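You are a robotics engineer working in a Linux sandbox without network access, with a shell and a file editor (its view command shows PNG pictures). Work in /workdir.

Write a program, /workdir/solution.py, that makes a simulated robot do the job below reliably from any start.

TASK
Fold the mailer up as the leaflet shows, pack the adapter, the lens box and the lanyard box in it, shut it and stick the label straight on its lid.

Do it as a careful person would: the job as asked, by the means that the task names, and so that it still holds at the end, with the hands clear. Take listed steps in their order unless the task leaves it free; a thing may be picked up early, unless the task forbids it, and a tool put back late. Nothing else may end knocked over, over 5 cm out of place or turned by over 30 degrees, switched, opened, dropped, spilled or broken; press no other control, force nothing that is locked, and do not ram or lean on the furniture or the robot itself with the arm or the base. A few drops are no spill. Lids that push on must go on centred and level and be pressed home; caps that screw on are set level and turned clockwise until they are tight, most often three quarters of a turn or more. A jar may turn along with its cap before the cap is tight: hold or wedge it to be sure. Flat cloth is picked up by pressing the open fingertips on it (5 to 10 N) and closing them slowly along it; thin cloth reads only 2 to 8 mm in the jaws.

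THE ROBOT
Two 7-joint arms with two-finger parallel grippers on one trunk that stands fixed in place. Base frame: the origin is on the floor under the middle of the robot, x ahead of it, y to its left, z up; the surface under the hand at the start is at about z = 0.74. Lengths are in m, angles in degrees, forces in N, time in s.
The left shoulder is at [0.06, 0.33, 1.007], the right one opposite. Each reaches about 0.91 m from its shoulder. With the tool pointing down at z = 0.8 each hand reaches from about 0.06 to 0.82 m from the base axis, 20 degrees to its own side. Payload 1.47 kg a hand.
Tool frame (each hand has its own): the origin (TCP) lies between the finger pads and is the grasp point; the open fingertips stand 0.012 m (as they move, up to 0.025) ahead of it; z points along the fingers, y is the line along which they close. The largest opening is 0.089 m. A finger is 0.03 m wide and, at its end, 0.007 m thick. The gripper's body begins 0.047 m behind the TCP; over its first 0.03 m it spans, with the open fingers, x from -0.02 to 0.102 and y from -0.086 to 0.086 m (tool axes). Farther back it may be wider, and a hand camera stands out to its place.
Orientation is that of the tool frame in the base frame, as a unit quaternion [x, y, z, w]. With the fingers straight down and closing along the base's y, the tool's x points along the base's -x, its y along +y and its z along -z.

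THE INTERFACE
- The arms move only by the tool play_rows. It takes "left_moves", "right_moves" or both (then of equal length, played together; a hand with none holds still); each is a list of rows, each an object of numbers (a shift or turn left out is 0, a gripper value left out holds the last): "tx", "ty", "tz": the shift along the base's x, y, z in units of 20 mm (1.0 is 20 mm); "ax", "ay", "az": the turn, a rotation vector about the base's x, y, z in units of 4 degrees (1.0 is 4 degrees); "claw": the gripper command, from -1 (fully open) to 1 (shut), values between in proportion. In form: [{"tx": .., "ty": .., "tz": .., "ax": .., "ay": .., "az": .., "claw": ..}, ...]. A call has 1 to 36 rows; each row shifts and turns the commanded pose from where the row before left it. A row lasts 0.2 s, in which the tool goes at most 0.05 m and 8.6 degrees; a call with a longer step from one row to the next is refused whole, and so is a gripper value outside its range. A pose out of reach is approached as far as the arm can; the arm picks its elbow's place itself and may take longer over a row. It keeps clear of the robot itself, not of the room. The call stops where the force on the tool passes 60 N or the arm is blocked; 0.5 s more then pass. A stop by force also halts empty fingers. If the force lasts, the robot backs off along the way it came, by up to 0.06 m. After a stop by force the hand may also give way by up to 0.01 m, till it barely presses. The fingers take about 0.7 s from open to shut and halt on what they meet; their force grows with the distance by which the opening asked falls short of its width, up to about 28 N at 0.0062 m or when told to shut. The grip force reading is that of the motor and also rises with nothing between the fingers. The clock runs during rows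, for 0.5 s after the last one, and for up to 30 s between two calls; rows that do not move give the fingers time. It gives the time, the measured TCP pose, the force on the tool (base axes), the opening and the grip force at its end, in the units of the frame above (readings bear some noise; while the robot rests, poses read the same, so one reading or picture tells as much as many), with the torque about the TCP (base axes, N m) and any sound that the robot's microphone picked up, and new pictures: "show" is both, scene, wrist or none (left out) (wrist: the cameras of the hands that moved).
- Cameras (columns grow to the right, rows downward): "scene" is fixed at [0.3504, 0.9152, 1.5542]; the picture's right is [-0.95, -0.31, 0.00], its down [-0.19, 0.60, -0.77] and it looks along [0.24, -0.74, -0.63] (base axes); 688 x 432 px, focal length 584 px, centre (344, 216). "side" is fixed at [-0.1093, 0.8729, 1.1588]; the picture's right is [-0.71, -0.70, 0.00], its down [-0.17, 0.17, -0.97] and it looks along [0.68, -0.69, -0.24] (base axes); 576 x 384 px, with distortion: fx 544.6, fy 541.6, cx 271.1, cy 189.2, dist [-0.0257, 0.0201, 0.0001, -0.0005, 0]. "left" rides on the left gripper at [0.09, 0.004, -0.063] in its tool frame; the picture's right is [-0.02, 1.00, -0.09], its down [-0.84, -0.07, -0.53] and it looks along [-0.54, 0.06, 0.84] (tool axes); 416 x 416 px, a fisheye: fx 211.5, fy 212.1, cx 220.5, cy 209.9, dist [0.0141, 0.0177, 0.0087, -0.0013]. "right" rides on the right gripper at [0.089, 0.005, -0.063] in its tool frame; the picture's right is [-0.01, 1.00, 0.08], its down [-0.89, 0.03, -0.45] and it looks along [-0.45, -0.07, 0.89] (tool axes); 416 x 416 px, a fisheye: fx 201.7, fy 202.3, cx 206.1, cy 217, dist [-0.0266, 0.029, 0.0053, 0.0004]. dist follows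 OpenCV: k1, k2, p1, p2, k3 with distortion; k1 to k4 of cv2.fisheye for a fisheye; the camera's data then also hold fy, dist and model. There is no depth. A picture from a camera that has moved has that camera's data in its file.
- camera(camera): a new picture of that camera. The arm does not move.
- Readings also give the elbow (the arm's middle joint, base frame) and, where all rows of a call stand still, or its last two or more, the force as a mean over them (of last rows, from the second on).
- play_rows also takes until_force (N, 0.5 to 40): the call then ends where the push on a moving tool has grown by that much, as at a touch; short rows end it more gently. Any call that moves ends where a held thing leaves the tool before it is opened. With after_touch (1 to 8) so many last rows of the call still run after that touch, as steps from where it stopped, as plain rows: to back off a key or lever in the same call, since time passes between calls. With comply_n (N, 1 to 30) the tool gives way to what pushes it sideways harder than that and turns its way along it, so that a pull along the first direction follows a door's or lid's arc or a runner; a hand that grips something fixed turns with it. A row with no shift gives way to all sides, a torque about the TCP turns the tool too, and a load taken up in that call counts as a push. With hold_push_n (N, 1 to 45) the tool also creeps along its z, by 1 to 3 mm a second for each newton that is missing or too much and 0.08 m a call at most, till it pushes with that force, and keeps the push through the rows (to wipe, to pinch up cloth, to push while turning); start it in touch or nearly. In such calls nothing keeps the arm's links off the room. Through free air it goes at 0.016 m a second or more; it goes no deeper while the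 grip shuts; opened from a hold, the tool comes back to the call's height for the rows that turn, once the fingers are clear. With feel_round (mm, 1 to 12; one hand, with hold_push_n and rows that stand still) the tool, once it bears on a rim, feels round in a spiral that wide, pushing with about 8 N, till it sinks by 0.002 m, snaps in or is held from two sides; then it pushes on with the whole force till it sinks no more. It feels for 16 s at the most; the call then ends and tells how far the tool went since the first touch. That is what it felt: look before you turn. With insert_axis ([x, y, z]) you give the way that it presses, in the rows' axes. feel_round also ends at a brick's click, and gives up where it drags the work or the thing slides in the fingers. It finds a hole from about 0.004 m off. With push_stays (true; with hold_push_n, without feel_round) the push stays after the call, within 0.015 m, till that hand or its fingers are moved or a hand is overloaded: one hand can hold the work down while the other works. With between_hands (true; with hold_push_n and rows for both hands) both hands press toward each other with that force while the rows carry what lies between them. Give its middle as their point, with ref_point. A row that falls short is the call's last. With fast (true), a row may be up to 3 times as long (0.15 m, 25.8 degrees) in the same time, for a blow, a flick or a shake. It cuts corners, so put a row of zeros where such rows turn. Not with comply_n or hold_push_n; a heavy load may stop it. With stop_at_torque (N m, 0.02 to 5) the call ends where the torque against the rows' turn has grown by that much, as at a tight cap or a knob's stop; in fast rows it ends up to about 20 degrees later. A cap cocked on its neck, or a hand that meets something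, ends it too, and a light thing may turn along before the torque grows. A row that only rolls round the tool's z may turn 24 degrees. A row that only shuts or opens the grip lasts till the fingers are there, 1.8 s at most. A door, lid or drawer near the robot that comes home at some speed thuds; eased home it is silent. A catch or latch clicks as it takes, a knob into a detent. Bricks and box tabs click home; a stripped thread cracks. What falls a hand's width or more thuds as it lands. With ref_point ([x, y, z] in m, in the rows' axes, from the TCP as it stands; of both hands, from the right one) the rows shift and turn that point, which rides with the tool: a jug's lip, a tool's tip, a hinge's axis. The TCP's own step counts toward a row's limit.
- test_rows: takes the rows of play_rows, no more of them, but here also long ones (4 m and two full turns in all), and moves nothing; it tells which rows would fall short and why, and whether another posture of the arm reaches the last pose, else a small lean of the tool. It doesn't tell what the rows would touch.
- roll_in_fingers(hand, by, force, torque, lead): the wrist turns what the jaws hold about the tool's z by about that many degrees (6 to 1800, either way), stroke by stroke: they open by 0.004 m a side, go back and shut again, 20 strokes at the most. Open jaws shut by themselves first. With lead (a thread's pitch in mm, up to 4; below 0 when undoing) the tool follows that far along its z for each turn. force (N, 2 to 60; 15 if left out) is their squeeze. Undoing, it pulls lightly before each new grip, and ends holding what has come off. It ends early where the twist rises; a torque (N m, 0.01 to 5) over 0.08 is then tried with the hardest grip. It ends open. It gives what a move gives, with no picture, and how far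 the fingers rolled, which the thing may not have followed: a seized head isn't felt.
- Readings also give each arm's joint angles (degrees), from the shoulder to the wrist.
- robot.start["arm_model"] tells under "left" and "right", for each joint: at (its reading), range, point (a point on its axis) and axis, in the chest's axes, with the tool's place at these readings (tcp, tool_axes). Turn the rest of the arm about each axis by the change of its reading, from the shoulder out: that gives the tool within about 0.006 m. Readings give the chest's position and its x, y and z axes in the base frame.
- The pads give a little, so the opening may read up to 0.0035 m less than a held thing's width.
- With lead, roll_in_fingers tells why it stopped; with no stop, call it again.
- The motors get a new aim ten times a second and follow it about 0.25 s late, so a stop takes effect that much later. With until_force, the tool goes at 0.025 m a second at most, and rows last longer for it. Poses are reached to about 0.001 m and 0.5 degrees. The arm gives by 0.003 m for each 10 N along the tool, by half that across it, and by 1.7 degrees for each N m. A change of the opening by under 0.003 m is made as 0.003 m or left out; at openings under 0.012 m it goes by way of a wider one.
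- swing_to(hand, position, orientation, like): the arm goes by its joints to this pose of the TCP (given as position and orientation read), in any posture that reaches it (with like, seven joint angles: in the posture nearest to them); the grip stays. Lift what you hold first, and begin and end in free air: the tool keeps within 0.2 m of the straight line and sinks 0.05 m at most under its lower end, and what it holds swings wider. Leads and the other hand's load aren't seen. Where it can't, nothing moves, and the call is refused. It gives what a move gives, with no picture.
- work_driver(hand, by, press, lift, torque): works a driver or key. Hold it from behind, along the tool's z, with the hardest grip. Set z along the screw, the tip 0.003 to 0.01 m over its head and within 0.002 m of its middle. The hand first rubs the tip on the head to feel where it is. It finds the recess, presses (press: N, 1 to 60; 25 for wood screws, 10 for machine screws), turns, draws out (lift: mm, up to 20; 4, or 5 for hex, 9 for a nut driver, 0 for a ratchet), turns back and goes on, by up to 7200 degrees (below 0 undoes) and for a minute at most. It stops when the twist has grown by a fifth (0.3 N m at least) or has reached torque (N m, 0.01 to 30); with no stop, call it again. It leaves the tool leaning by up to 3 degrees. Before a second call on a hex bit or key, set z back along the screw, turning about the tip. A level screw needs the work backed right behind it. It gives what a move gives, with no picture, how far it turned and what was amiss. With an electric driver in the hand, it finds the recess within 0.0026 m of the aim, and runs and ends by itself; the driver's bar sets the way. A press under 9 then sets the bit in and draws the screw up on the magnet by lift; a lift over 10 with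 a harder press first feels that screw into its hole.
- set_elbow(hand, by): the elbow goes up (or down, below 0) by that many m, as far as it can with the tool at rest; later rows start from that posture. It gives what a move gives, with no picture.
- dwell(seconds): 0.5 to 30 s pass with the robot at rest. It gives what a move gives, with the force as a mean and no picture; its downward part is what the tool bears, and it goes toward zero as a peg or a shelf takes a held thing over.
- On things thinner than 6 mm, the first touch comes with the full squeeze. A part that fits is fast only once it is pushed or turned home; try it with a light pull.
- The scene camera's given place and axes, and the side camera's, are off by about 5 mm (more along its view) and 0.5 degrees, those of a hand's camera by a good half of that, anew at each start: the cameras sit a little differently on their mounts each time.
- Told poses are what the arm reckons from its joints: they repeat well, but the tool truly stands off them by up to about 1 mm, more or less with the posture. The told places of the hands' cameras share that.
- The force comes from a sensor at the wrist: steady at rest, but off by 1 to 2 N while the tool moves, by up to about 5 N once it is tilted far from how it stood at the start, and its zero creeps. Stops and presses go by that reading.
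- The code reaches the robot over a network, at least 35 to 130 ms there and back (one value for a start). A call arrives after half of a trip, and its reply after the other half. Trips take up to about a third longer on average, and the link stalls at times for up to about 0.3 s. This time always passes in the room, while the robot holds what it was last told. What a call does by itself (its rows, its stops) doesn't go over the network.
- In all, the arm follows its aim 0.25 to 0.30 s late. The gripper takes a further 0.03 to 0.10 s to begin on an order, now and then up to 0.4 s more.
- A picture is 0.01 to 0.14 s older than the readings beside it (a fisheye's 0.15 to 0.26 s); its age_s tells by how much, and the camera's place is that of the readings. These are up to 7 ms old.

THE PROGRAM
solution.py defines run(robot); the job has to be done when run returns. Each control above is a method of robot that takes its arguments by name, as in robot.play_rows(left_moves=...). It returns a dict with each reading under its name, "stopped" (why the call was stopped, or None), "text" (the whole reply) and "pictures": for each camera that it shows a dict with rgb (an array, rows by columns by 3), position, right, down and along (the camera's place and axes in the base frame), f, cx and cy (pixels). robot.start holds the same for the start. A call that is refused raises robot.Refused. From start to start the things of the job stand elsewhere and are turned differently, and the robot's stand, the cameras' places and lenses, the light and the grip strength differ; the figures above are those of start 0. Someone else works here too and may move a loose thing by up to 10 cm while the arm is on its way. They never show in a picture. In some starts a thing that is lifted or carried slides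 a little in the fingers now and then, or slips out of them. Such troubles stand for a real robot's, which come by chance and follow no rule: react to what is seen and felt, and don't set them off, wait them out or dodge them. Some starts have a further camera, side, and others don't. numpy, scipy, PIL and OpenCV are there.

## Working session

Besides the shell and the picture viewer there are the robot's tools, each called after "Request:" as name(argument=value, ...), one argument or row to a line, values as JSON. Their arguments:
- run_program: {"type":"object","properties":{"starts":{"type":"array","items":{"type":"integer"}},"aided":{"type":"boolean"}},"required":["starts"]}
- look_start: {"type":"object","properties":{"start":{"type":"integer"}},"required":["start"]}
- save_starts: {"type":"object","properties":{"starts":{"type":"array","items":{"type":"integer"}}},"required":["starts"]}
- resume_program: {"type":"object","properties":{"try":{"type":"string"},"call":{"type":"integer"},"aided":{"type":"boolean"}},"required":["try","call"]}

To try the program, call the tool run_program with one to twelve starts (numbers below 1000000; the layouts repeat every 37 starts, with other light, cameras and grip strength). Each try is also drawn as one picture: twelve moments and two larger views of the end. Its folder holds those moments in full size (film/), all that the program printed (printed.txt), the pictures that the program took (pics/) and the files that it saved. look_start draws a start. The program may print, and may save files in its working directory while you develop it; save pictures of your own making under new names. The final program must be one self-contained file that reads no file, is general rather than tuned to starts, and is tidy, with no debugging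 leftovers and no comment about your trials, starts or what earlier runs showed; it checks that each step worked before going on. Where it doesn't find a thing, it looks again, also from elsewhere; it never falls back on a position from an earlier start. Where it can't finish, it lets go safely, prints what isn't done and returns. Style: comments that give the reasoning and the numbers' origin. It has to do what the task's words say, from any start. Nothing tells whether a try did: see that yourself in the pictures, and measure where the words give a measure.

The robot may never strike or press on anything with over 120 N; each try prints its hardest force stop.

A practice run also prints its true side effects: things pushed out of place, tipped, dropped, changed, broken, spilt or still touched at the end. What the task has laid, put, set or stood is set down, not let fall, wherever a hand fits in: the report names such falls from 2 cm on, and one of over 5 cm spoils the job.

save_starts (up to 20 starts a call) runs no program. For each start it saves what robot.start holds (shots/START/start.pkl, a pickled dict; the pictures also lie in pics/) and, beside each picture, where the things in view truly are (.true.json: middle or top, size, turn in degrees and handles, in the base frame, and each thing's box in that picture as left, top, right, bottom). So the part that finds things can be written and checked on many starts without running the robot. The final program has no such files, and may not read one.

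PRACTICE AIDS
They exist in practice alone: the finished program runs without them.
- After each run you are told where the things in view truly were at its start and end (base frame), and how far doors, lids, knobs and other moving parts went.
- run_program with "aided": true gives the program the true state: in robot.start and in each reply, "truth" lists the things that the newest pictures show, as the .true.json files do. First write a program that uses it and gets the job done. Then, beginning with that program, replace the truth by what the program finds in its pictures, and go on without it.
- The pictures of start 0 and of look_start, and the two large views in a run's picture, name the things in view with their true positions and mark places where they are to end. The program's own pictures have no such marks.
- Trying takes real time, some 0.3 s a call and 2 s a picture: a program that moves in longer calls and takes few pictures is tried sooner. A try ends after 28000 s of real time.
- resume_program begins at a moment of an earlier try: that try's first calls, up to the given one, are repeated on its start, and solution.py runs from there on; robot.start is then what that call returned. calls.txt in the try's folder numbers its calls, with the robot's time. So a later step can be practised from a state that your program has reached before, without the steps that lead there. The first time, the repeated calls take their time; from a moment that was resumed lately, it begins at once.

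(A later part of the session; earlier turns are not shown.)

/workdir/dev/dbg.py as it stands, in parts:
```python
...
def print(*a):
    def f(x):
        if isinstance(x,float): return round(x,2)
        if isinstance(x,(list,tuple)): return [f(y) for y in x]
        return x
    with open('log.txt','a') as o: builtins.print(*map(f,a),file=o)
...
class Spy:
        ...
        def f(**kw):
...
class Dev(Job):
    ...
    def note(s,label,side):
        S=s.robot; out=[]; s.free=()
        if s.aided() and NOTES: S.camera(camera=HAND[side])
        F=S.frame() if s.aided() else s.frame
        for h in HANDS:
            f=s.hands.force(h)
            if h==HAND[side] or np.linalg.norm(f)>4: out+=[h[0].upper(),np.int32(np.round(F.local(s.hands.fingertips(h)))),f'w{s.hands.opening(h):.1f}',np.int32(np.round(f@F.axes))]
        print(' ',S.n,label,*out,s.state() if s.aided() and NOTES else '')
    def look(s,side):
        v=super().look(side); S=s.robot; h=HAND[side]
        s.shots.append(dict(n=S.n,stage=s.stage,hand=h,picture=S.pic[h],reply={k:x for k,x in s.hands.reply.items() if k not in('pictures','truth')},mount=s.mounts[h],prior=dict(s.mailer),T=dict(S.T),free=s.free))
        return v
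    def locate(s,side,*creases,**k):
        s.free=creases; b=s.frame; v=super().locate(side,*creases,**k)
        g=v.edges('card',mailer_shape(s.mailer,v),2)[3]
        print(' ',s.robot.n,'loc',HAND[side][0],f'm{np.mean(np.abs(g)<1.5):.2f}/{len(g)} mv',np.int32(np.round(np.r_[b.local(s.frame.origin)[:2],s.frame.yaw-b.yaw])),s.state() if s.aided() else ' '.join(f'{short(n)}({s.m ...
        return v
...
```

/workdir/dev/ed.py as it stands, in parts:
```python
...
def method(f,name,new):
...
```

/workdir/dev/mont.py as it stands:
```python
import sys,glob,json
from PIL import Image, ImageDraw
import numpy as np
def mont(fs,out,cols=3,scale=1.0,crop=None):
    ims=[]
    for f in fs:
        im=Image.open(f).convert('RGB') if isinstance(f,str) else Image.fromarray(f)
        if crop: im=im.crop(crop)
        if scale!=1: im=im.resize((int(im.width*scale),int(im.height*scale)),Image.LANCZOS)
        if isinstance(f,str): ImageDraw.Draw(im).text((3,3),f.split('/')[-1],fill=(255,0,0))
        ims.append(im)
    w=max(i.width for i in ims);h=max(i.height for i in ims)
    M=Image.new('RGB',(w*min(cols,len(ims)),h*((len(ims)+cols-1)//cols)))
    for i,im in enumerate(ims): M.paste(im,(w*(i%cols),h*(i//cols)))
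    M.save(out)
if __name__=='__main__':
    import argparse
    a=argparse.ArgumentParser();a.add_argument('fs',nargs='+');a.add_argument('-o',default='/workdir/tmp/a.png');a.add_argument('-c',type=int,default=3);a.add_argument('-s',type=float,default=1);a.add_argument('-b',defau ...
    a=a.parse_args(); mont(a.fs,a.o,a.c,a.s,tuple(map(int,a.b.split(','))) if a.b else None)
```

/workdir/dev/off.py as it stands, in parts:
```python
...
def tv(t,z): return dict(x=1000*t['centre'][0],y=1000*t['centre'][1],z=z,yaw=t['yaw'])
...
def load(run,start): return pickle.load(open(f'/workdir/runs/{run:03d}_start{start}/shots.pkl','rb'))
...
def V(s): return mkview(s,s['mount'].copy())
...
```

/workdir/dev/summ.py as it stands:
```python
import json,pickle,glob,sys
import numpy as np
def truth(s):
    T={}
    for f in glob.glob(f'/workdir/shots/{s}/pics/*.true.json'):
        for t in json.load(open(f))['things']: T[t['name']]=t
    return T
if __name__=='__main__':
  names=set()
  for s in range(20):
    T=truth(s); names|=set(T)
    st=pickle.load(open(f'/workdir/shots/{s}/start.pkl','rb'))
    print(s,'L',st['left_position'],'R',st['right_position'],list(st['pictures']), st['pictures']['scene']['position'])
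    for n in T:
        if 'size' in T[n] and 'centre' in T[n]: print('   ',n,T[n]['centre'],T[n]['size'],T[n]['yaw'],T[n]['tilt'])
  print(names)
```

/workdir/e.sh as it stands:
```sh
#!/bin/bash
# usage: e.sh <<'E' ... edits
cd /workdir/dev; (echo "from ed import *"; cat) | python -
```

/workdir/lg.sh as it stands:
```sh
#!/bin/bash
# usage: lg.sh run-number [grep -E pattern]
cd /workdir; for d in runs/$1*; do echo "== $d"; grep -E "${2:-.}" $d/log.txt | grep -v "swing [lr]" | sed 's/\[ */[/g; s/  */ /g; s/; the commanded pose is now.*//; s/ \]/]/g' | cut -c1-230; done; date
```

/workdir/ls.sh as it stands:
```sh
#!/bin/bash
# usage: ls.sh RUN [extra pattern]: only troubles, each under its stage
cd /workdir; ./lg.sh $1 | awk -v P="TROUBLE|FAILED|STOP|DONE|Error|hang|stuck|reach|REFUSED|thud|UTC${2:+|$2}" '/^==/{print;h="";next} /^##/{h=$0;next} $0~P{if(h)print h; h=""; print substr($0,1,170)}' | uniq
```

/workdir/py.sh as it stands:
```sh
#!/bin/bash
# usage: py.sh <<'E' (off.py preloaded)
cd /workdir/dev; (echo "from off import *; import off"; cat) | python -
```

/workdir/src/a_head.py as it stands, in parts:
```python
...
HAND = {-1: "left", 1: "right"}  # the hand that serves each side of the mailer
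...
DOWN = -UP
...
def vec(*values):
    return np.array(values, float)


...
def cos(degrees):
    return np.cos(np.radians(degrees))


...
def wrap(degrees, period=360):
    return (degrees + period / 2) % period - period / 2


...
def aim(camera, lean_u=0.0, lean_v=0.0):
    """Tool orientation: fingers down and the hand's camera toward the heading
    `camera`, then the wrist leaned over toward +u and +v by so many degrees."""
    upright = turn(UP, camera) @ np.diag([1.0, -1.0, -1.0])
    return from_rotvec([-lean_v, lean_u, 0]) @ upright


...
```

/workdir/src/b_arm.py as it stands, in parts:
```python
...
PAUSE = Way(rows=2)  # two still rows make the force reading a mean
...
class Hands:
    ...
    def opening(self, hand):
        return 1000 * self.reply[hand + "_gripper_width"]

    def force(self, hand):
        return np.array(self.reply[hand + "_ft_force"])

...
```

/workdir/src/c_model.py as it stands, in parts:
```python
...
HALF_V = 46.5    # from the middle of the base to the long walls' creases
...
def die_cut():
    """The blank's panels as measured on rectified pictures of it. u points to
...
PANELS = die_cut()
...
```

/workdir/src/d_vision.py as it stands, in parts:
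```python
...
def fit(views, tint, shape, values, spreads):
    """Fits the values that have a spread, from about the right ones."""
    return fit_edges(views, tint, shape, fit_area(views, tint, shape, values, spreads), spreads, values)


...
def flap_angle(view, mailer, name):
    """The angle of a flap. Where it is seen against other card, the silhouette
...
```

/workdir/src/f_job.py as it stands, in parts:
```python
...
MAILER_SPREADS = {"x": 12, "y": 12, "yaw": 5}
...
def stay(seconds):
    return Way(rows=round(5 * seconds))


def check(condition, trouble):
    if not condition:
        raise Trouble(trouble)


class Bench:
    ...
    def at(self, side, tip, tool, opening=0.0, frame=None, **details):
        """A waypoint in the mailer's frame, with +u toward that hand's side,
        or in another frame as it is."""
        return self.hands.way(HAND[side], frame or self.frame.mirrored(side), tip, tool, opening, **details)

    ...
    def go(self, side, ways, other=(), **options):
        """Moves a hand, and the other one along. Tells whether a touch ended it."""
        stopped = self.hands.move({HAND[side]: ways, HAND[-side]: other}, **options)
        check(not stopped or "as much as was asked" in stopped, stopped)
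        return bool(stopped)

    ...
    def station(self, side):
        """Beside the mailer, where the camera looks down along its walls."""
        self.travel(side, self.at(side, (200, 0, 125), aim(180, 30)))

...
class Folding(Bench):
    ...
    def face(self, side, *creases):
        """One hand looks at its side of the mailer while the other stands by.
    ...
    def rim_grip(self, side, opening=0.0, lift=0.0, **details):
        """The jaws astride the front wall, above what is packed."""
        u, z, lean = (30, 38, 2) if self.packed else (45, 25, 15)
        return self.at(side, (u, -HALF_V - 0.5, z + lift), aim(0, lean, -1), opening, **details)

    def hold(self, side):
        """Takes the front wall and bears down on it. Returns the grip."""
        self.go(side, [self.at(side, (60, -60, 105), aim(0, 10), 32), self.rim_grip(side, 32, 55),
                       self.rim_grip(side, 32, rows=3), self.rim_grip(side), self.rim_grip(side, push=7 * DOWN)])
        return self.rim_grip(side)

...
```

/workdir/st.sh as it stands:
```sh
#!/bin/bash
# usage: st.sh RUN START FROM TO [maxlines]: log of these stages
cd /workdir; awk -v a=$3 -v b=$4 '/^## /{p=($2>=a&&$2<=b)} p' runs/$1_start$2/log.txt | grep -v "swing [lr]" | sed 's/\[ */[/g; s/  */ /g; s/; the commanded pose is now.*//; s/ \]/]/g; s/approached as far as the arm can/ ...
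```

```bash
cd /workdir; ./st.sh 089 49 5 5 24; for s in 38 39 41 42 46 47 50 53 7 14; do echo -n "$s: "; ./st.sh 089 $s 4 4 40 | grep -E "pressed| loc l" | tail -2 | sed 's/L \[.*d\[/d[/' | tr '\n' ' '; echo; done
```

```text
## 5 fold the left side call 193 t=386
 197 loc l m0.65/203 mv [0 -1 0] d[-1.5 -1.1 0.6] t0 LBE=-29 LI=0(4) LO=0(-13) LT=-0(5) RW=-6 F(68) B(90) lid(2) 
 201 front ear L [-63 -73 27] w0.0 [0 0 -1] d[-9.5 -17.1 27.6] t0 B=86 F=74 LO=0 RBE=-29 RW=-6 
 205 back ear L [-93 -10 27] w0.0 [0 1 -1] d[-14.8 -12.3 23.6] t0 B=86 F=74 LBE=-29 LO=0 
 211 loc l m0.60/161 mv [14 6 -24] d[-4.5 -0.7 -0.7] t0 B=86(84) F=74(73) lid=-0(4) RBE=-29 RW=-6 
ears [6, -10]
TROUBLE Trouble('an ear does not stay in')
 212 fail L [-198 -93 126] w0.0 [0 0 0] d[-4.5 -0.7 -0.7] t0 lid=-0 RBE=-29 RW=-6 
 213 fail R [47 -39 21] w0.0 [0 0 0] d[-4.5 -0.7 -0.7] t0 lid=-0 RBE=-29 RW=-6 
 227 loc l m0.67/216 mv [4 -5 0] d[-2.7 -0.7 -0.4] t0 LBE=-29 LI=0(2) LO=0(-2) LT=-0(2) RW=-6 F(70) B(83) lid(3) 
 234 loc r m0.67/119 mv [0 0 0] d[-2.4 -1. -0.3] t0 RBE=-29 RW=-6 
 237 pinch R [201 -1 1] w84.4 [1 0 4] d[-2.6 0. -0.3] t0 RBE=-29 RW=-6 
 247 loc r m0.76/301 mv [1 -1 0] d[-1. -0. -0.1] t0 RBE=-29 RW=-6 
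 254 loc l m0.71/220 mv [0 0 0] d[-0.8 -0.3 -0.2] t0 LBE=-29 LI=0(1) LO=1(-0) LT=-0(1) RW=-6 F(70) B(84) lid(0) 
 [255] STOP stopped in row 11 (right hand): the force on the tool passed its limit at 65 N (the readings are from after the stop); the command
TROUBLE Trouble('stopped in row 11 (right hand): the force on the tool passed its limit at 65 N (the readings are from after the stop)
 256 fail L [-201 5 125] w0.0 [1 1 0] d[-0.6 0.7 -1.2] t0 F=85 RBE=-29 RW=-6 
 257 fail R [46 -43 58] w34.8 [1 -1 0] d[-0.6 0.7 -1.2] t0 F=85 RBE=-29 RW=-6 
 271 loc l m0.68/217 mv [0 -1 1] d[-1.1 -0.1 -0.] t0 LBE=-29 LI=0(1) LO=0(-0) LT=-0(1) RW=-6 F(84) B(83) lid(-0) 
 275 front ear L [-75 -24 27] w0.0 [0 1 -1] R [42 -47 26] w3.2 [0 0 6] d[-1.1 -0.1 -0.] t0 F=88 LBE=-29 LFE=149 
 279 back ear L [-74 38 27] w0.0 [-1 0 0] R [42 -47 26] w3.2 [2 -1 8] d[-2.3 -1. -0.] t0 B=74 F=88 LBE=155 
 285 loc l m0.85/181 mv [1 0 0] d[-0.6 0.2 0.3] t0 B=74(74) F=88(87) lid=-0(-1) RBE=-26 RW=-6 
ears [84, 88]
 288 under L [-194 -10 50] w0.0 [0 1 -1] d[-4.6 0.8 0.3] t17 B=79 RBE=-25 RO=11 
38:  131 pressed d[1.9 -1.9 0.1] t0 B=159 F=68 lid=-10 RBE=-65 RW=-4   154 loc l m0.66/295 mv [-3 -7 -3] d[-0.7 -8.9 -2.1] t0 LBE=-30 RW=-4 B(80) lid(4)  
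39:  123 pressed d[1. -1. 0.7] t0 B=148 RW=-5   137 loc l m0.80/295 mv [0 -1 0] d[1. -0.9 0.3] t0 RW=-5 B(81) lid(4)  
41:  138 pressed d[0.4 -0.8 0.5] t0 B=154 lid=-9 RBE=-49 RW=-6   152 loc l m0.64/294 mv [-1 -3 1] d[-0.9 -3.5 1.2] t0 RW=-6 B(81) lid(6)  
42:  134 pressed d[2. 14.6 -4.4] t0 B=148 RBE=-28   141 loc l m0.74/231 mv [-2 -15 4] d[0.1 -1.1 0.1] t0 B(83) lid(-0)  
46:  125 pressed d[0.6 0.6 -0.6] t0 B=159 F=68 lid=-9 RBE=-66   147 loc l m0.61/297 mv [-2 -11 -3] d[-1.9 -10.1 -3.9] t0 LBE=-32 B(79) lid(6)  
47:  131 pressed d[-0.1 -0.9 0.1] t0 B=145   138 loc l m0.77/227 mv [-2 0 0] d[-2.3 -0.1 -0.1] t0 B(80) lid(3)  
50:  126 pressed d[1.3 -1.6 0.8] t0 B=154 lid=-11 RBE=-52   140 loc l m0.65/291 mv [-1 -2 0] d[0.1 -3.7 0.5] t0 B(84) lid(3)  
53:  122 pressed d[1.6 -2.2 0.7] t0 B=152 F=76 RBE=-42 RW=-6   143 loc l m0.69/278 mv [-3 -5 -3] d[-1.2 -7. -1.8] t0 RW=-6 B(81) lid(4)  
7:  132 pressed d[2. -0.5 -0.3] t0 B=148 RBE=-26   139 loc l m0.61/173 mv [-3 -1 -1] d[-2.1 -1.9 -1.1] t0 B(82) lid(2)  
14:  135 pressed d[2. -1.9 0.8] t0 B=148   150 loc l m0.77/179 mv [-3 -2 -1] d[-1.1 -4.2 -0.5] t0 B(80) lid(5)  
```

```bash
cd /workdir; cat src/d_vision.py; cat dev/off.py
```

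```text
# ---------------------------------------------------------------- seeing

# Each thing's colour once the table is grey: middle and half width of the hue
# in degrees, and least saturation. The tray is bluish itself; print pales the boxes.
HUES = {"card": (43, 23, 0.4), "adapter": (220, 28, 0.4), "lens box": (358, 26, 0.28), "lanyard box": (130, 45, 0.2)}
# Right fits have some 0.9 of their outline on an edge, wrong ones about half at most.
GOOD_MATCH, SURE_MATCH = 0.6, 0.8

# The fitted values by name, and the share of the outline that lies on an edge.
Fit = namedtuple("Fit", "values match")


def square(size):
    return np.ones((size, size), np.uint8)


def sample(picture, pixels):
    """The picture's values at an array of (column, row); 0 outside it."""
    return ndimage.map_coordinates(picture, [pixels[..., 1], pixels[..., 0]], np.float32, order=1)


class View:
    """One picture of a hand's fisheye camera. `mount` is the shift and turn by
    which the camera sits off its told place; `balls` cover the robot's arms."""

    def __init__(self, picture, hand, mount, balls):
        self.hand, self.mount = hand, mount
        self.told = 1000 * np.array(picture["position"])
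        self.told_axes = Rotation.from_matrix(
            np.column_stack([picture[key] for key in ("right", "down", "along")])).as_matrix()
        self.focal, self.centre = vec(picture["f"], picture["fy"]), vec(picture["cx"], picture["cy"])
        self.lens = np.r_[picture["dist"][::-1], 1.0]
        rgb = np.float32(picture["rgb"])
        rays = self.rays(np.dstack(np.indices(rgb.shape[:2])[::-1]))
        # The lens draws a circle; all that is black and joins a corner is outside it.
        lit = cv2.blur(rgb.max(axis=2), (7, 7)) > 25
        circle = cv2.fillConvexPoly(np.zeros(lit.shape, np.uint8), cv2.convexHull(cv2.findNonZero(np.uint8(lit))), 1)
        self.known = cv2.erode(circle, square(9))
        for middle, radius in balls:
            toward = middle - self.eye
            self.known[rays @ toward > np.sqrt(max(toward @ toward - radius**2, 0))] = 0
        # The brighter half of the pale pixels is table, which gives the camera's cast.
        pale = rgb[(self.known > 0) & (rgb.min(axis=2) > 0.68 * rgb.max(axis=2))]
        pale = np.vstack([pale, [170, 170, 170]])
        grey = np.median(pale[pale.sum(axis=1) >= np.percentile(pale.sum(axis=1), 60)], axis=0)
        self.colours = np.float32(rgb / np.maximum(grey, 1))
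        self._masks = {}

    @property
    def eye(self):
        return self.told + self.told_axes @ self.mount[:3]

    @property
    def axes(self):
        return self.told_axes @ from_rotvec(self.mount[3:])

    def _bent(self, angle):
        return angle * np.polyval(self.lens, np.minimum(angle, 1.2) ** 2)

    def project(self, points):
        local = (points - self.eye) @ self.axes
        across = np.hypot(local[..., :1], local[..., 1:2]) + 1e-9
        return self.centre + self.focal * local[..., :2] / across * self._bent(np.arctan2(across, local[..., 2:]))

    def rays(self, pixels):
        flat = (pixels - self.centre) / self.focal
        radius, angles = np.linalg.norm(flat, axis=-1, keepdims=True) + 1e-9, np.linspace(0, 2, 200)
        angle = np.interp(radius, self._bent(angles), angles)
        return np.concatenate([flat / radius * np.sin(angle), np.cos(angle)], axis=-1) @ self.axes.T

    def on_level(self, pixels, z):
        rays = self.rays(pixels)
        return self.eye + rays * (z - self.eye[2]) / np.minimum(rays[..., 2:], -0.05)

    def mask(self, tint):
        """1 where the picture has a thing's hue, or is "dark", and 0 elsewhere.
        Pixels on the border get their share, which places edges within them."""
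        if tint not in self._masks:
            smooth = cv2.GaussianBlur(self.colours, (0, 0), 0.7)
            hue, saturation, value = cv2.split(cv2.cvtColor(smooth, cv2.COLOR_RGB2HSV))
            if tint == "dark":
                level = -smooth.mean(axis=2) ** 2  # the lens blurs light, not grey values
                hard = level > -0.3
            else:
                level, (middle, width, least) = saturation * value, HUES[tint]
                shining = (level > 0.16) & (tint in ITEMS)  # a sheen pales them, but keeps the chroma
                hard = (np.abs(wrap(hue - middle)) < width) & ((saturation > least) | shining) & (level > 0.06)
            hard = cv2.medianBlur(np.uint8(hard), 3)
            low, high = cv2.erode(level, square(5)), cv2.dilate(level, square(5))
            border = cv2.morphologyEx(hard, cv2.MORPH_GRADIENT, square(3))
            if tint == "dark":  # against a shadow, or where it shines, only a step shows the edge
                border |= (low < 1.7 * high) & (high > -0.5) & (high - low > 0.08)
            mask = np.float32(np.where(border, (level - low) / (high - low + 1e-6), hard))
            if tint in ITEMS:  # they are convex, so their white print is filled in
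                count, groups = cv2.connectedComponents(cv2.dilate(hard, square(17)))
                for group in range(1, count):
                    cv2.fillConvexPoly(hard, cv2.convexHull(cv2.findNonZero(hard * (groups == group))), 1)
                mask = np.maximum(mask, cv2.erode(hard, square(3)))
            self._masks[tint] = mask
        return self._masks[tint]

    def patches(self, tint, z):
        """Where the largest patches of a tint lie, if at this height."""
        hard = cv2.morphologyEx(np.uint8(self.mask(tint) > 0.5) * self.known, cv2.MORPH_CLOSE, square(5))
        _, labels, stats, _ = cv2.connectedComponentsWithStats(hard)
        areas = stats[1:, cv2.CC_STAT_AREA]
        return [self.on_level(np.argwhere(labels == 1 + index)[:, ::-1], z).mean(axis=0)
                for index in np.argsort(-areas)[:8] if areas[index] > 30]

    def draw(self, outlines):
        """The outlines' pixels, and their silhouette. Each outline comes with
        1 if it has the tint and with 0 if it hides what has."""
        pixels = self.project(np.vstack([outline for outline, _ in outlines]))
        parts = np.split(pixels, np.cumsum([len(outline) for outline, _ in outlines])[:-1])
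        picture = np.zeros_like(self.known)
        for part, (_, filled) in zip(parts, outlines):
            cv2.fillPoly(picture, [np.int32(16 * part)], filled, shift=4)
        return parts, picture

    def edges(self, tint, outlines, reach):
        """For the outlines' points on the silhouette: their numbers, outward
        normals, pixels, and the distances to the nearest edge (or infinity)."""
        parts, picture = self.draw(outlines)
        pixels = np.vstack(parts)
        along = np.vstack([np.roll(part, 1, axis=0) - np.roll(part, -1, axis=0) for part in parts])
        normals = unit(along[:, ::-1] * (1, -1) + 1e-9)
        outward = sample(picture, pixels - 2.5 * normals) - sample(picture, pixels + 2.5 * normals)
        numbers = np.flatnonzero((np.abs(outward) > 0.9) & (sample(self.known, pixels) > 0.9))
        pixels, normals = pixels[numbers], normals[numbers] * np.sign(outward[numbers, None])
        steps = np.arange(-reach, reach + 0.1, 0.5)
        lines = pixels[:, None] + steps[:, None] * normals[:, None]
        profiles = sample(self.mask(tint), lines) - 0.5
        inside, outside = profiles[:, :-1], profiles[:, 1:]
        crossed = (inside > 0) & (outside <= 0) & (sample(self.known, lines[:, 1:]) > 0.9)
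        gaps = np.where(crossed, steps[:-1] + 0.5 * inside / np.maximum(inside - outside, 1e-6), np.inf)
        return numbers, normals, pixels, gaps[np.arange(len(gaps)), np.abs(gaps).argmin(axis=1)]


def cover(views, tint, shape, values):
    """Pixels of the tint within the shape's silhouette, less the other ones."""
    total = 0.0
    for view in views:
        inside = view.draw(shape(values, view))[1] & view.known
        total += (2 * cv2.mean(view.mask(tint), inside)[0] - 1) * cv2.countNonZero(inside)
    return total


def fit_area(views, tint, shape, values, spreads):
    """Changes one value at a time, in ever finer steps, while the cover grows."""
    best = cover(views, tint, shape, values)
    for scale in (1, 0.5, 0.25):
        for _ in range(8):
            before = best
            for (name, spread), sign in product(spreads.items(), (1, -1)):
                trial = {**values, name: values[name] + sign * scale * spread}
                score = cover(views, tint, shape, trial)
                if score > best + 0.002 * abs(best):
                    values, best = trial, score
            if best == before:
                break
    return values


def fit_edges(views, tint, shape, values, spreads, expected):
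    """Gauss-Newton steps that lay the silhouette on the pictures' edges. What
    the pictures don't tell stays as expected."""
    names, scales = list(spreads), vec(*spreads.values())

    def pixels_at(trial, view):
        return view.project(np.vstack([outline for outline, _ in shape(trial, view)]))

    for reach in (8, 6, 4, 3, 2, 2):
        rows = [np.eye(len(names))]
        targets = [vec(*(expected[name] - values[name] for name in names)) / scales]
        for view in views:
            numbers, normals, pixels, gaps = view.edges(tint, shape(values, view), reach)
            gaps = np.clip(gaps, -reach, reach)
            weights = 1 - (gaps / reach) ** 2
            moved = [pixels_at({**values, name: values[name] + spreads[name] / 100}, view)[numbers] - pixels
                     for name in names]
            rows.append(100 * (weights * np.sum(np.array(moved) * normals, axis=2)).T)
            targets.append(weights * gaps)
        step = scales * np.linalg.lstsq(np.vstack(rows), np.concatenate(targets), rcond=None)[0]
        values = {**values, **{name: values[name] + change for name, change in zip(names, step)}}
    gaps = np.concatenate([view.edges(tint, shape(values, view), 2)[3] for view in views])
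    # A shape that is nearly all hidden would match anything.
    least = 0.1 * len(pixels_at(values, views[0]))
    return Fit(values, np.sum(np.abs(gaps) < 1.5) / max(len(gaps), least))


def fit(views, tint, shape, values, spreads):
    """Fits the values that have a spread, from about the right ones."""
    return fit_edges(views, tint, shape, fit_area(views, tint, shape, values, spreads), spreads, values)


def search(views, tint, shape, values, spreads, height):
    """Fits a shape to each patch of its tint within the arms' reach, from the
    turns that cover it best, until one matches."""
    best, z = Fit(None, 0.0), values["z"] + height
    placing = {name: spreads[name] for name in ("x", "y", "yaw")}

    def laid_on(view, place, yaw):
        trial = {**values, "x": place[0], "y": place[1], "yaw": yaw}
        drawn = np.argwhere(view.draw(shape(trial, view))[1] & view.known)[::7, ::-1]
        x, y, _ = 2 * place - view.on_level(drawn, z).mean(axis=0) if len(drawn) else place
        return {**trial, "x": x, "y": y}

    def in_sight(view, trial):
        """One corner at the picture's rim might be that of anything."""
        return sample(view.known, np.vstack(view.draw(shape(trial, view))[0])).mean()

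    for view in views:
        for place in view.patches(tint, z):
            if place[0] < 300 or np.hypot(*place[:2]) > 1100:
                continue
            starts = sorted((laid_on(view, place, yaw) for yaw in range(-180, 180, 15)),
                            key=partial(cover, [view], tint, shape))
            start = max((fit_area(views, tint, shape, each, placing) for each in starts[-5:]),
                        key=partial(cover, views, tint, shape))
            found = fit_edges(views, tint, shape, start, spreads, start)
            if found.match > best.match and in_sight(view, found.values) > 0.6:
                best = found
            if best.match > SURE_MATCH:
                return best
    return best


# Shapes give, for a set of values and a view, the outlines that `draw` takes.

def dotted(corners, gap=5.0):
    """Points along a closed outline."""
    corners = np.array(corners, float)
    return np.vstack([np.linspace(first, second, int(np.linalg.norm(second - first) / gap) + 1, endpoint=False)
                      for first, second in zip(corners, np.roll(corners, -1, axis=0))])


RIMS = {name: dotted(panel.outline) for name, panel in PANELS.items()}
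SQUARE = dotted([(-0.5, -0.5, 0), (0.5, -0.5, 0), (0.5, 0.5, 0), (-0.5, 0.5, 0)], 0.07)
CUBE = [np.roll(SQUARE + (0, 0, z), axis, axis=1) + (0, 0, 0.5) for axis in range(3) for z in (-0.5, 0.5)]


def frame_of(values):
    return Frame((values["x"], values["y"], values["z"]), values["yaw"])


def values_of(frame):
    return dict(zip(("x", "y", "z", "yaw"), (*frame.origin, frame.yaw)))


def sized(z, size):
    return dict(zip(("z", "width", "length", "height"), (z, *size)))


def size_of(values):
    return vec(values["width"], values["length"], values["height"])


def mailer_shape(values, view):
    """The cut edges are dark, so only the face toward the camera counts."""
    frame, outlines = frame_of(values), []
    eye = frame.local(view.eye)
    for name, (rotation, shift) in panel_poses(values).items():
        rim, normal = RIMS[name] @ rotation.T + shift, rotation[:, 2]
        outlines.append((frame.point(rim + normal * np.tanh((eye - rim[0]) @ normal / 10) * CARD / 2), 1))
    return outlines


def block_shape(values, view):
    frame, size = frame_of(values), size_of(values)
    return [(frame.point(face * size), 1) for face in CUBE]


def feeder_shape(values, view):
    """The dark feeder with the white label on it, in the label's frame."""
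    frame = frame_of(values)
    return ([(frame.point(face * FEEDER_SIZE + FEEDER_MIDDLE), 1) for face in CUBE]
            + [(frame.point(SQUARE * LABEL_SIZE + LABEL_HEIGHT * UP), 0)])


def labelled_shape(values, view):
    """The mailer with the label on it or, tilted, in a hand above it. The
    label's place is that of its middle in the mailer's frame."""
    turned = values["tilt"] @ turn(UP, values["turn"])
    label = SQUARE * LABEL_SIZE @ turned.T + (values["u"], values["v"], values["height"])
    return mailer_shape(values, view) + [(frame_of(values).point(label), 0)]


def flap_angle(view, mailer, name):
    """The angle of a flap. Where it is seen against other card, the silhouette
    allows many; then the line of the cut edges that face the camera decides."""
    orange = np.maximum(view.colours[..., 0] - view.colours[..., 2], 0)
    around = cv2.morphologyEx(orange, cv2.MORPH_CLOSE, square(7))
    card = view.known * cv2.erode(cv2.dilate(view.mask("card"), square(9)), square(13))
    lines = cv2.GaussianBlur(card * (around - orange) / (around + 0.1), (0, 0), 1.5)
    frame, rim = frame_of(mailer), RIMS[name]
    outward = unit(np.cross(np.roll(rim, -1, axis=0) - rim, UP))
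    outward *= np.sign(np.sum(outward * (rim - rim.mean(axis=0))))

    def darkness(angle):
        rotation, shift = panel_poses({**mailer, name: angle})[name]
        points = rim @ rotation.T + shift
        facing = np.sum(outward @ rotation.T * unit(frame.local(view.eye) - points), axis=1)
        return np.average(sample(lines, view.project(frame.point(points))), weights=np.maximum(facing, 0.01) ** 2)

    covers = {angle: cover([view], "card", mailer_shape, {**mailer, name: angle}) for angle in range(-10, 150, 2)}
    return max((angle for angle in covers if covers[angle] > max(covers.values()) - 150), key=darkness)


def other_card(views, mailer):
    """Rings round what else has the card's colour, as laid out on the table.
    These are the pictures on the leaflet, which reach nearly to its edges."""
    ring, rings = 18 * np.array([(cos(angle), sin(angle), 0) for angle in range(0, 360, 45)]), []
    for view in views:
        blank = cv2.dilate(view.draw(mailer_shape(mailer, view))[1], square(11))
        count, groups = cv2.connectedComponents(cv2.morphologyEx(
            np.uint8(view.mask("card") > 0.5) & view.known & (1 - blank), cv2.MORPH_CLOSE, square(41)))
        for group in range(1, count):
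            pixels = cv2.convexHull(cv2.findNonZero(np.uint8(groups == group)))[:, 0]
            points = view.on_level(pixels, mailer["z"])
            # Things on the floor are seen past the table's front edge.
            if cv2.contourArea(pixels) > 60 and points[:, 0].min() > mailer["x"]:
                rings.append((points[:, None] + ring).reshape(-1, 3))
    return rings
"offline helpers"
import sys,glob,pickle,json,time; sys.path.insert(0,'/workdir/dev')
for f in sorted(glob.glob('/workdir/src/*.py')): exec(compile(open(f).read(),f,'exec'))
exec(open('/workdir/dev/armstart.py').read())
from mont import mont
from summ import truth
np.set_printoptions(precision=1,suppress=True,linewidth=200)
def fake_hands(reply):
    H=Hands.__new__(Hands); H.reply=reply; return H
def mkview(s,mount=None):
    return View(s['picture'],s['hand'],np.zeros(6) if mount is None else mount,fake_hands(s['reply']).balls(s['hand']))
def overlay(view,tint,shape=None,values=None,sc=2):
    im=np.uint8(np.clip(view.colours*190,0,255)); im[view.known==0]//=2
    im=cv2.resize(im,None,fx=sc,fy=sc,interpolation=cv2.INTER_CUBIC)
    m=np.uint8(cv2.resize(view.mask(tint),None,fx=sc,fy=sc)>0.5); im[cv2.morphologyEx(m,cv2.MORPH_GRADIENT,square(2))>0]=(0,255,255)
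    if shape:
        n,no,px,g=view.edges(tint,shape(values,view),2)
        for p,gg in zip(px,g): cv2.circle(im,tuple(np.int32((p+0.5)*sc)),1,(0,0,255) if abs(gg)<1.5 else (255,0,0),-1)
    return im
def tv(t,z): return dict(x=1000*t['centre'][0],y=1000*t['centre'][1],z=z,yaw=t['yaw'])
def err(f,t,period=360): return ("none",) if f.values is None else ( np.array([f.values[k]-t[k] if k!='yaw' else wrap(f.values[k]-t[k],period) for k in t]),round(float(f.match),2))
def load(run,start): return pickle.load(open(f'/workdir/runs/{run:03d}_start{start}/shots.pkl','rb'))
def state(run,start,n): return pickle.load(open(f'/workdir/runs/{run:03d}_start{start}/state{n}.pkl','rb'))
def V(s): return mkview(s,s['mount'].copy())
def show(ims,cols=3): mont(ims,'/workdir/tmp/a.png',cols)
ARMS={h:Arm(ARM_START,h) for h in HANDS}
np.set_printoptions(legacy='1.25')

def getplan(d):
    P=Floorplan.__new__(Floorplan); P.__dict__.update(d['plan']); return P
def planpic(P,frames=()):
    im=np.full(P.low.shape+(3,),255,np.uint8); im[P.table>0]=220; im[P.low<0]=120; im[P.tall<0]=(0,120,0)
    for F,c in zip(frames,((255,0,0),(0,0,255),(255,0,255))):
        for p in PANELS.values(): cv2.polylines(im,[np.int32((F.point(p.outline)[:,:2]-P.CORNER)/3)[:,::-1].copy()],True,c)
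    return np.ascontiguousarray(im[::-1,::-1][:320])
```

```bash
cd /workdir; ./py.sh <<'E'
def myname(n): return n[7:].replace('wall top','top').replace(' wall','').replace(' flap','').replace('lid wing','wing')
for st in (38,39,41,42,46,47,49,50,53,7,14):
    try: S=load(89,st)
    except Exception as e: print(st,e); continue
    out=[]
    for stage in (3,4,5):
        L=[s for s in S if s['stage']==stage]
        s=L[-1] if stage<5 else L[0]
        A={myname(n):t['now'] for n,t in s['T'].items() if 'now' in t and n.startswith('mailer')}
        out.append(' '.join(f"{A.get(k,np.nan):.0f}" for k in ('front','back','left front ear','right front ear','left back ear','right back ear')))
    print(st,' | '.join(out))
E
```

```text
38 85 0 -18 -18 1 1 | 68 159 -18 -18 -30 -30 | 68 159 -18 -18 -30 -30
39 85 0 -17 -17 1 1 | 82 148 -17 -17 -8 -8 | 82 148 -17 -17 -8 -8
41 86 0 -20 -20 1 1 | 82 154 -20 -20 -24 -24 | 82 154 -20 -20 -24 -24
42 86 0 -20 -20 1 1 | 84 148 -20 -20 -10 -10 | 84 148 -20 -20 -10 -10
46 [Errno 2] No such file or directory: '/workdir/runs/089_start46/shots.pkl'
47 84 0 -13 -13 1 1 | 82 145 -13 -13 -2 -2 | 82 145 -13 -13 -2 -2
49 85 -0 -16 -16 1 1 | 68 158 -16 -17 -29 -29 | 68 158 -16 -17 -29 -29
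50 86 0 -21 -21 1 1 | 82 154 -21 -21 -25 -25 | 82 154 -21 -21 -25 -25
53 85 -0 -17 -17 1 1 | 74 86 -17 -17 -18 -18 | 74 86 -17 -17 -18 -18
7 85 0 -15 -15 1 1 | 82 148 -15 -15 -8 -8 | 82 148 -15 -15 -8 -8
14 87 0 -23 -23 1 1 | 84 148 -23 -23 -8 -8 | 84 148 -23 -23 -8 -8
```

```bash
cd /workdir; for s in 38 39 41 42 46 47 49 50 53 7 14; do echo -n "$s: "; ./st.sh 089 $s 4 4 40 | grep -E "pressed" | head -1 | sed 's/R \[.*t0//' ; done; for s in 38 42 47 49 14; do echo -n "$s: "; ./st.sh 089 $s 3 3 40 | grep -E "pressed" | head -1 ; done
```

```text
38:  131 pressed L [60 5 26] w0.0 [-1 5 15]  B=159 F=68 lid=-10 RBE=-65 RW=-4 
39:  123 pressed L [60 10 34] w0.0 [-3 4 23]  B=148 RW=-5 
41:  138 pressed L [59 8 27] w0.0 [-2 5 14]  B=154 lid=-9 RBE=-49 RW=-6 
42:  134 pressed L [61 17 29] w0.0 [1 5 15]  B=148 RBE=-28 
46:  125 pressed L [59 7 25] w0.0 [-1 4 15]  B=159 F=68 lid=-9 RBE=-66 
47:  131 pressed L [58 11 36] w0.0 [-3 8 25]  B=145 
49:  129 pressed L [59 9 30] w0.0 [-1 6 18]  B=153 F=75 RBE=-44 RW=-6 
50:  126 pressed L [59 9 29] w0.0 [-1 5 17]  B=154 lid=-11 RBE=-52 
53:  122 pressed L [60 9 30] w0.0 [-1 5 18]  B=152 F=76 RBE=-42 RW=-6 
7:  132 pressed L [60 11 32] w0.0 [-1 6 21]  B=148 RBE=-26 
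14:  135 pressed L [59 10 34] w0.0 [-5 6 27]  B=148 
38:  98 pressed L [-35 -20 20] w0.0 [5 -1 12] R [31 25 7] w0.0 [1 1 34] d[0.1 -0.8 0.2] t0 F=150 LFE=-41 RFE=-41 
42:  98 pressed L [-36 -19 19] w0.0 [5 -2 10] R [32 27 8] w0.0 [2 2 34] d[0.6 0. -0.] t0 F=151 LFE=-45 RFE=-45 
47:  98 pressed L [-35 -23 21] w0.0 [2 -2 13] R [33 24 8] w0.0 [0 4 34] d[1. -2.3 0.5] t0 F=147 LFE=-29 RFE=-29 
49:  94 pressed L [-31 24 8] w0.0 [-1 1 35] R [33 -20 20] w0.0 [-3 -1 12] d[-0. -0.3 0.4] t0 F=150 LFE=-39 RFE=-39 
14:  101 pressed L [-39 -21 16] w0.0 [7 -1 12] R [29 23 6] w0.0 [0 2 32] d[-0.4 -1.3 -0.] t0 F=153 LFE=-51 RFE=-51 
```

```bash
cd /workdir; ./py.sh <<'E'
EARS=[n for n in PANELS if n.endswith('ear')]
for st in (38,39,41,42,47,49,50,53,7,14):
    S=load(89,st)
    L=[s for s in S if s['stage']==4]; L5=[s for s in S if s['stage']==5]
    out=[]
    for s in (L[2] if st==49 else L[-1],L5[0],L5[1]):
        v=V(s); T=tv(s['T']['mailer'],s['prior']['z'])
        sp={**MAILER_SPREADS,**dict.fromkeys(s['free'],8)}
        f0=fit([v],'card',mailer_shape,s['prior'],sp)
        e=[n for n in EARS if s['prior'][n]==0]
        t=time.time()
        f1=fit([v],'card',mailer_shape,{**s['prior'],**dict.fromkeys(e,-15.)},{**sp,'front':8,**dict.fromkeys(e,8)})
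        d=lambda f:f"{np.hypot(f.values['x']-T['x'],f.values['y']-T['y']):.1f}/{wrap(f.values['yaw']-T['yaw']):.1f} m{f.match:.2f}"
        out.append(f"{d(f0)} > {d(f1)} F{f1.values['front']:.0f} B{f1.values['back']:.0f}")
    print(st,' | '.join(out),f'{time.time()-t:.1f}s')
E
```

```text
38 0.4/0.5 m0.78 > 0.4/0.5 m0.99 F68 B85 | 3.4/0.6 m0.59 > 11.2/-3.1 m0.32 F75 B88 | 0.8/0.2 m0.74 > 0.6/-0.1 m0.77 F72 B81 0.1s
39 1.3/0.3 m0.79 > 1.2/0.4 m0.95 F81 B83 | 2.0/0.3 m0.68 > 0.4/0.3 m0.91 F81 B84 | 1.6/-0.2 m0.69 > 0.9/-0.2 m0.94 F84 B82 0.2s
41 0.9/0.3 m0.62 > 0.9/0.2 m0.94 F81 B86 | 1.3/0.2 m0.67 > 1.3/0.2 m0.93 F81 B88 | 1.5/0.7 m0.85 > 0.9/0.4 m0.89 F88 B73 0.1s
42 1.1/0.1 m0.74 > 0.6/0.2 m0.96 F83 B84 | 0.2/0.1 m0.74 > 0.6/0.1 m0.94 F83 B83 | 0.7/-0.3 m0.70 > 1.2/-0.2 m0.94 F84 B82 0.2s
47 2.3/-0.1 m0.77 > 1.1/0.1 m0.94 F80 B82 | 1.8/0.1 m0.83 > 0.9/0.1 m0.95 F80 B82 | 1.3/0.1 m0.85 > 0.5/0.1 m0.96 F83 B80 0.1s
49 9.1/-2.6 m0.43 > 1.1/0.2 m0.93 F72 B86 | 1.9/0.6 m0.65 > 0.6/0.2 m0.97 F67 B92 | 4.6/-0.7 m0.60 > 4.7/-0.3 m0.57 F72 B83 0.1s
50 1.7/0.2 m0.66 > 1.0/0.3 m0.92 F81 B87 | 1.2/0.2 m0.70 > 1.0/0.2 m0.98 F81 B87 | 0.1/0.4 m0.88 > 0.5/0.2 m0.98 F88 B73 0.1s
53 1.2/0.6 m0.71 > 1.3/-0.0 m0.95 F73 B88 | 0.4/0.2 m0.70 > 0.6/0.1 m0.95 F73 B85 | 0.6/0.3 m0.89 > 0.5/0.2 m0.96 F87 B68 0.1s
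7 2.8/-1.1 m0.61 > 0.6/-0.3 m0.93 F81 B84 | 1.1/-0.4 m0.69 > 0.5/-0.4 m0.93 F81 B85 | 1.6/-0.4 m0.90 > 1.3/-0.5 m0.93 F88 B70 0.1s
14 4.3/-0.4 m0.76 > 2.5/0.1 m0.96 F83 B84 | 3.0/0.4 m0.68 > 1.3/0.4 m0.94 F82 B83 | 3.5/0.4 m0.70 > 1.1/0.4 m0.95 F85 B82 0.1s
```

```bash
cd /workdir; ./e.sh <<'E'
sub('c','''PANELS = die_cut()
''','''PANELS = die_cut()
EARS = [name for name in PANELS if name.endswith("ear")]
''')
sub('f','''        views, spreads = [self.look(side)], {**MAILER_SPREADS, **dict.fromkeys(creases, 8)}
''','''        bent_back = [ear for ear in EARS if self.mailer[ear] < 30 and self.mailer[PANELS[ear].parent] > LEANING]
        views, spreads = [self.look(side)], {**MAILER_SPREADS, **dict.fromkeys((*creases, *bent_back), 8)}
''',
'''UPRIGHT = 74 ''','''LEANING = 62  # from here on, the jaws can take a wall from above and set it upright
UPRIGHT = 74 ''',
'''            if self.mailer["front"] < UPRIGHT:
''','''            if self.mailer["front"] < LEANING:
''',
'''        self.mailer["front"] = 82.0
''','''        self.mailer.update({"front": 82.0, "left front ear": -15.0, "right front ear": -15.0})
''',
'''        """The ears stop the wall at about 145 degrees, which leaves it at 83."""''',
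'''        """The ears stop the wall at about 150 degrees, which leaves it at 83 and them bent back a little."""''',
'''                   crank(142, 50, -45, (27, 7), push=vec(0, -9, -30), rows=3), stay(4)]); self.note('pressed', -1)
''','''                   pressed(21), PAUSE])
        # Stiff ears need more; soft ones would let the lid come down on the front wall.
        self.go(-1, [pressed(np.clip(self.hands.force("left")[2] + 8, 21, 30)), stay(3.6)]); self.note('pressed', -1)
''',
'''        crank = self.crank
        self.face(-1)
''','''        def pressed(force):
            return crank(142, 50, -45, (27, 7), push=force * vec(0, -0.3, -1), rows=3)

        crank = self.crank
        self.face(-1)
''',
'''        self.mailer.update(back=82.0, lid=0.0)
        self.station(-1)
        self.locate(-1, "back", "lid")
''','''        self.mailer.update({"back": 82.0, "lid": 0.0, "left back ear": -12.0, "right back ear": -12.0})
        self.station(-1)
        self.locate(-1, "front", "back", "lid")
''',
'''        print("ears", [flap_angle(view, self.mailer, ear) for ear in ears])
        check(min(flap_angle(view, self.mailer, ear) for ear in ears) > 68, "an ear does not stay in")
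''','''        self.mailer.update({ear: flap_angle(view, self.mailer, ear) for ear in ears})
        print("ears", [self.mailer[ear] for ear in ears])
        check(min(self.mailer[ear] for ear in ears) > 68, "an ear does not stay in")
''')
method('f','rim_grip','''    def rim_grip(self, side, opening=0.0, lift=0.0, out=0.0, **details):
        """The jaws astride the front wall, above what is packed."""
        u, z, lean = (30, 38, 2) if self.packed else (45, 25, 15)
        return self.at(side, (u, -HALF_V - 0.5 - out, z + lift), aim(0, lean, -1), opening, **details)
''')
method('f','hold','''    def hold(self, side):
        """Takes the front wall, sets it upright and bears down on it. Returns the grip."""
        jaws, out = partial(self.rim_grip, side), 42 * cos(min(self.mailer["front"], 90))
        self.go(side, [self.at(side, (60, -60, 105), aim(0, 10), 32), jaws(32, 55, out), jaws(32, 0, out, rows=3),
                       jaws(rows=2), jaws(push=7 * DOWN), PAUSE])
        check(1 < self.hands.opening(HAND[side]) < 6, "the front wall is not in the jaws")
        return jaws()
''')
E
./st.sh 089 41 5 5 40 | sed -n 8,30p; ./st.sh 089 53 7 7 12;  ./st.sh 089 14 7 7 16; ./ls.sh 089_start46 | grep -v "left the tool" | head -20
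```

```text
 175 90 L [-101 -11 90] w0.0 [-1 1 -2] R [47 -46 23] w2.8 [-1 0 8] d[1. 0.1 0.7] t0 LFE=89 LO=88 
 178 loc l m0.91/150 mv [1 0 0] d[1.6 0.2 0.4] t0 B=74(75) F=89(88) LI=1(-2) LT=1(1) lid=0(-3) LO(45) 
 182 loc l m0.91/169 mv [1 1 0] d[1.5 1.1 0.1] t0 F=86(85) LI=1(-2) LT=1(1) lid=0(-3) RW=-6 B(76) LO(41) 
 187 on R [77 55 34] w3.2 [-2 -2 8] d[0.5 1.1 0.1] t1 RW=-6 
 189 upright R [76 49 35] w3.2 [-1 -2 8] d[0.5 1.1 0.1] t0 B=87 RW=-6 
 191 loc l m0.85/174 mv [1 0 0] d[1.7 1. -0.] t0 B=87(87) lid=-0(-1) RW=-6 F(85) LO(41) 
 194 45 L [-79 -6 53] w52.4 [0 1 2] R [76 49 35] w2.8 [-2 -1 8] d[0.7 1. -0.] t0 LBE=90 LFE=90 LI=12 LO=90 LT=95 RW=-6 
rolled 10780.74
 198 low L [-82 -6 21] w43.2 [2 1 4] R [76 49 34] w2.8 [-2 0 8] d[0.7 1. -0.] t0 LBE=90 LFE=90 LI=63 LO=90 LT=96 RW=-6 
 200 shut L [-84 -7 26] w21.6 [2 -7 20] R [76 49 34] w2.8 [-2 0 8] d[0.7 1. -0.] t0 LBE=90 LFE=90 LI=62 LO=90 LT=97 RW=-6 
TROUBLE Trouble('the inner wall does not come against the outer one')
 201 fail L [-84 -7 26] w21.6 [2 -7 20] R [76 49 34] w2.8 [-2 0 8] d[0.7 1. -0.] t0 LBE=90 LFE=90 LI=62 LO=90 LT=97 RW=-6 
 202 fail L [-84 -7 26] w21.6 [2 -7 20] R [76 49 34] w2.8 [-2 0 8] d[0.7 1. -0.] t0 LBE=90 LFE=90 LI=62 LO=90 LT=97 RW=-6 
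 216 loc l m0.87/180 mv [0 0 0] d[0.9 1.2 -0.1] t0 LI=34(60) LO=51(51) LT=55(29) RW=-6 F(84) B(88) lid(-2) 
 220 loc l m0.94/170 mv [0 0 0] d[0.6 0.8 0.4] t0 B=86(87) F=86(85) LI=34(54) LT=55(36) lid=-0(-2) RW=-6 LO(46) 
 225 on R [77 50 34] w3.2 [-1 -2 8] d[-0.4 1.8 0.4] t0 LI=34 LT=55 RW=-6 
 227 upright R [77 50 34] w3.2 [-1 -2 8] d[-0.4 1.8 0.4] t0 LI=34 LT=55 RW=-6 
 229 loc l m0.87/188 mv [2 -1 0] d[1.2 1.1 0.6] t0 B=87(87) LI=34 LT=55 lid=-0(-2) RW=-6 F(84) LO(46) 
 232 45 L [-71 -6 46] w52.8 [0 0 0] R [77 48 34] w2.8 [-1 0 8] d[0.3 1.1 -0.4] t0 LI=42 LO=87 LT=71 RW=-6 
rolled 12042.33
 236 low L [-84 -5 19] w42.0 [1 1 1] R [77 48 34] w2.8 [-1 -1 8] d[0.3 1.1 -0.4] t0 LBE=89 LFE=89 LO=89 LT=94 RW=-6 
 238 shut L [-90 -6 18] w9.6 [-1 0 7] R [78 50 34] w3.2 [-1 -2 8] d[1.2 1.1 0.6] t0 LBE=90 LFE=90 LI=111 LO=90 LT=69 RW=-6 
 [239] play_rows: ['heard: click']
## 7 pack the lens box call 245 t=492
TROUBLE Trouble('the fingers met something beside the lens box')
 256 fail L [-182 178 30] w51.2 [-1 0 2] d[-0.5 -0.2 0.1] t0 RW=-6 
 257 fail R [200 0 126] w0.0 [0 1 0] d[-0.5 -0.2 0.1] t0 RW=-6 
 276 gripped lens box seen 41.0 g6.6 L [-211 193 14] w40.5 [-1 0 1] d[-0.5 -0.2 0.1] t0 RW=-6 
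 282 loc r m0.90/208 mv [0 -1 0] d[-0.1 -1.1 0.5] t0 RW=-6 F(88) B(88) lid(1) 
 284 over L [36 -6 90] w40.5 [0 0 1] d[-0.1 -1.1 0.5] t0 RW=-6 len[36 -6 90]y1t0
 286 set L [35 2 14] w40.5 [-1 0 1] d[-0.1 -1.1 0.5] t0 RW=-6 len[36 3 14]y1t0
 292 loc r m0.91/214 mv [0 0 0] d[-0.3 -1.1 0.5] t0 RW=-6 F(88) B(88) lid(2) len[36 3 14]y1t0
in box 1.06 [37.2 3.8 25.3]
## 7 pack the lens box call 261 t=513
TROUBLE Trouble('the fingers met something beside the lens box')
 272 fail L [-253 101 16] w53.7 [0 0 1] d[-8.4 3. -0.3] t0 
 273 fail R [192 2 124] w0.0 [0 -1 -1] d[-8.4 3. -0.3] t0 
 292 gripped lens box seen 42.3 g7.8 L [-254 103 11] w41.6 [0 0 1] d[-9.5 3.8 -0.3] t0 
 299 loc r m0.85/222 mv [10 -5 0] d[-0. -1.1 -0.1] t0 F(89) B(90) lid(-1) 
 301 over L [36 -6 87] w41.6 [0 0 0] d[-0. -1.1 -0.1] t0 len[37 -5 90]y-1t0
 303 set L [36 2 9] w41.6 [0 0 1] d[-0. -1.1 -0.1] t0 len[37 3 13]y-1t0
 309 loc r m0.87/223 mv [0 0 0] d[0.5 -1.1 -0.] t0 F(89) B(90) lid(-1) len[37 3 13]y0t0
in box 1.03 [38.9 3.7 25.3]
== runs/089_start46
## 4 fold the back wall call 97 t=198
## 5 fold the left side call 147 t=303
TROUBLE Trouble('an ear does not stay in')
## 6 fold the right side call 297 t=576
TROUBLE Trouble('the side wall has not come up')
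## 14 shut the lid call 537 t=1019
## 15 lay the label on the lid call 564 t=1064
 [569] play_rows: ["right hand out of reach, approached as far as the arm can: row 24 (row 24: the arm would meet the robot's body; short by 0.001 m and 5.0 degrees)"]
 [570] play_rows: ["right hand out of reach, approached as far as the arm can: row 1 (row 1: the arm would meet the robot's body; short by 0.001 m and 6.0 degrees)"]
 [571] play_rows: ["right hand out of reach, approached as far as the arm can: row 1 (row 1: the arm would meet the robot's body; short by 0.001 m and 6.0 degrees)"]
 [572] play_rows: ["right hand out of reach, approached as far as the arm can: row 1 (row 1: the arm would meet the robot's body; short by 0.001 m and 6.0 degrees)"]
 [573] play_rows: ["right hand out of reach, approached as far as the arm can: row 1 (row 1: the arm would meet the robot's body; short by 0.001 m and 6.0 degrees)"]
 [574] play_rows: ["right hand out of reach, approached as far as the arm can: row 1 (row 1: the arm would meet the robot's body; short by 0.001 m and 6.0 degrees)"]
 [575] play_rows: ["right hand out of reach, approached as far as the arm can: row 1 (row 1: the arm would meet the robot's body; short by 0.001 m and 6.0 degrees)"]
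 [576] play_rows: ["right hand out of reach, approached as far as the arm can: row 1 (row 1: the arm would meet the robot's body; short by 0.001 m and 6.0 degrees)"]
 [577] play_rows: ["right hand out of reach, approached as far as the arm can: row 1 (row 1: the arm would meet the robot's body; short by 0.001 m and 6.0 degrees)"]
 [578] play_rows: ["right hand out of reach, approached as far as the arm can: row 1 (row 1: the arm would meet the robot's body; short by 0.001 m and 6.0 degrees)"]
 [579] play_rows: ["right hand out of reach, approached as far as the arm can: row 1 (row 1: the arm would meet the robot's body; short by 0.001 m and 6.0 degrees)"]
 [580] play_rows: ["right hand out of reach, approached as far as the arm can: row 1 (row 1: the arm would meet the robot's body; short by 0.001 m and 6.0 degrees)"]
```

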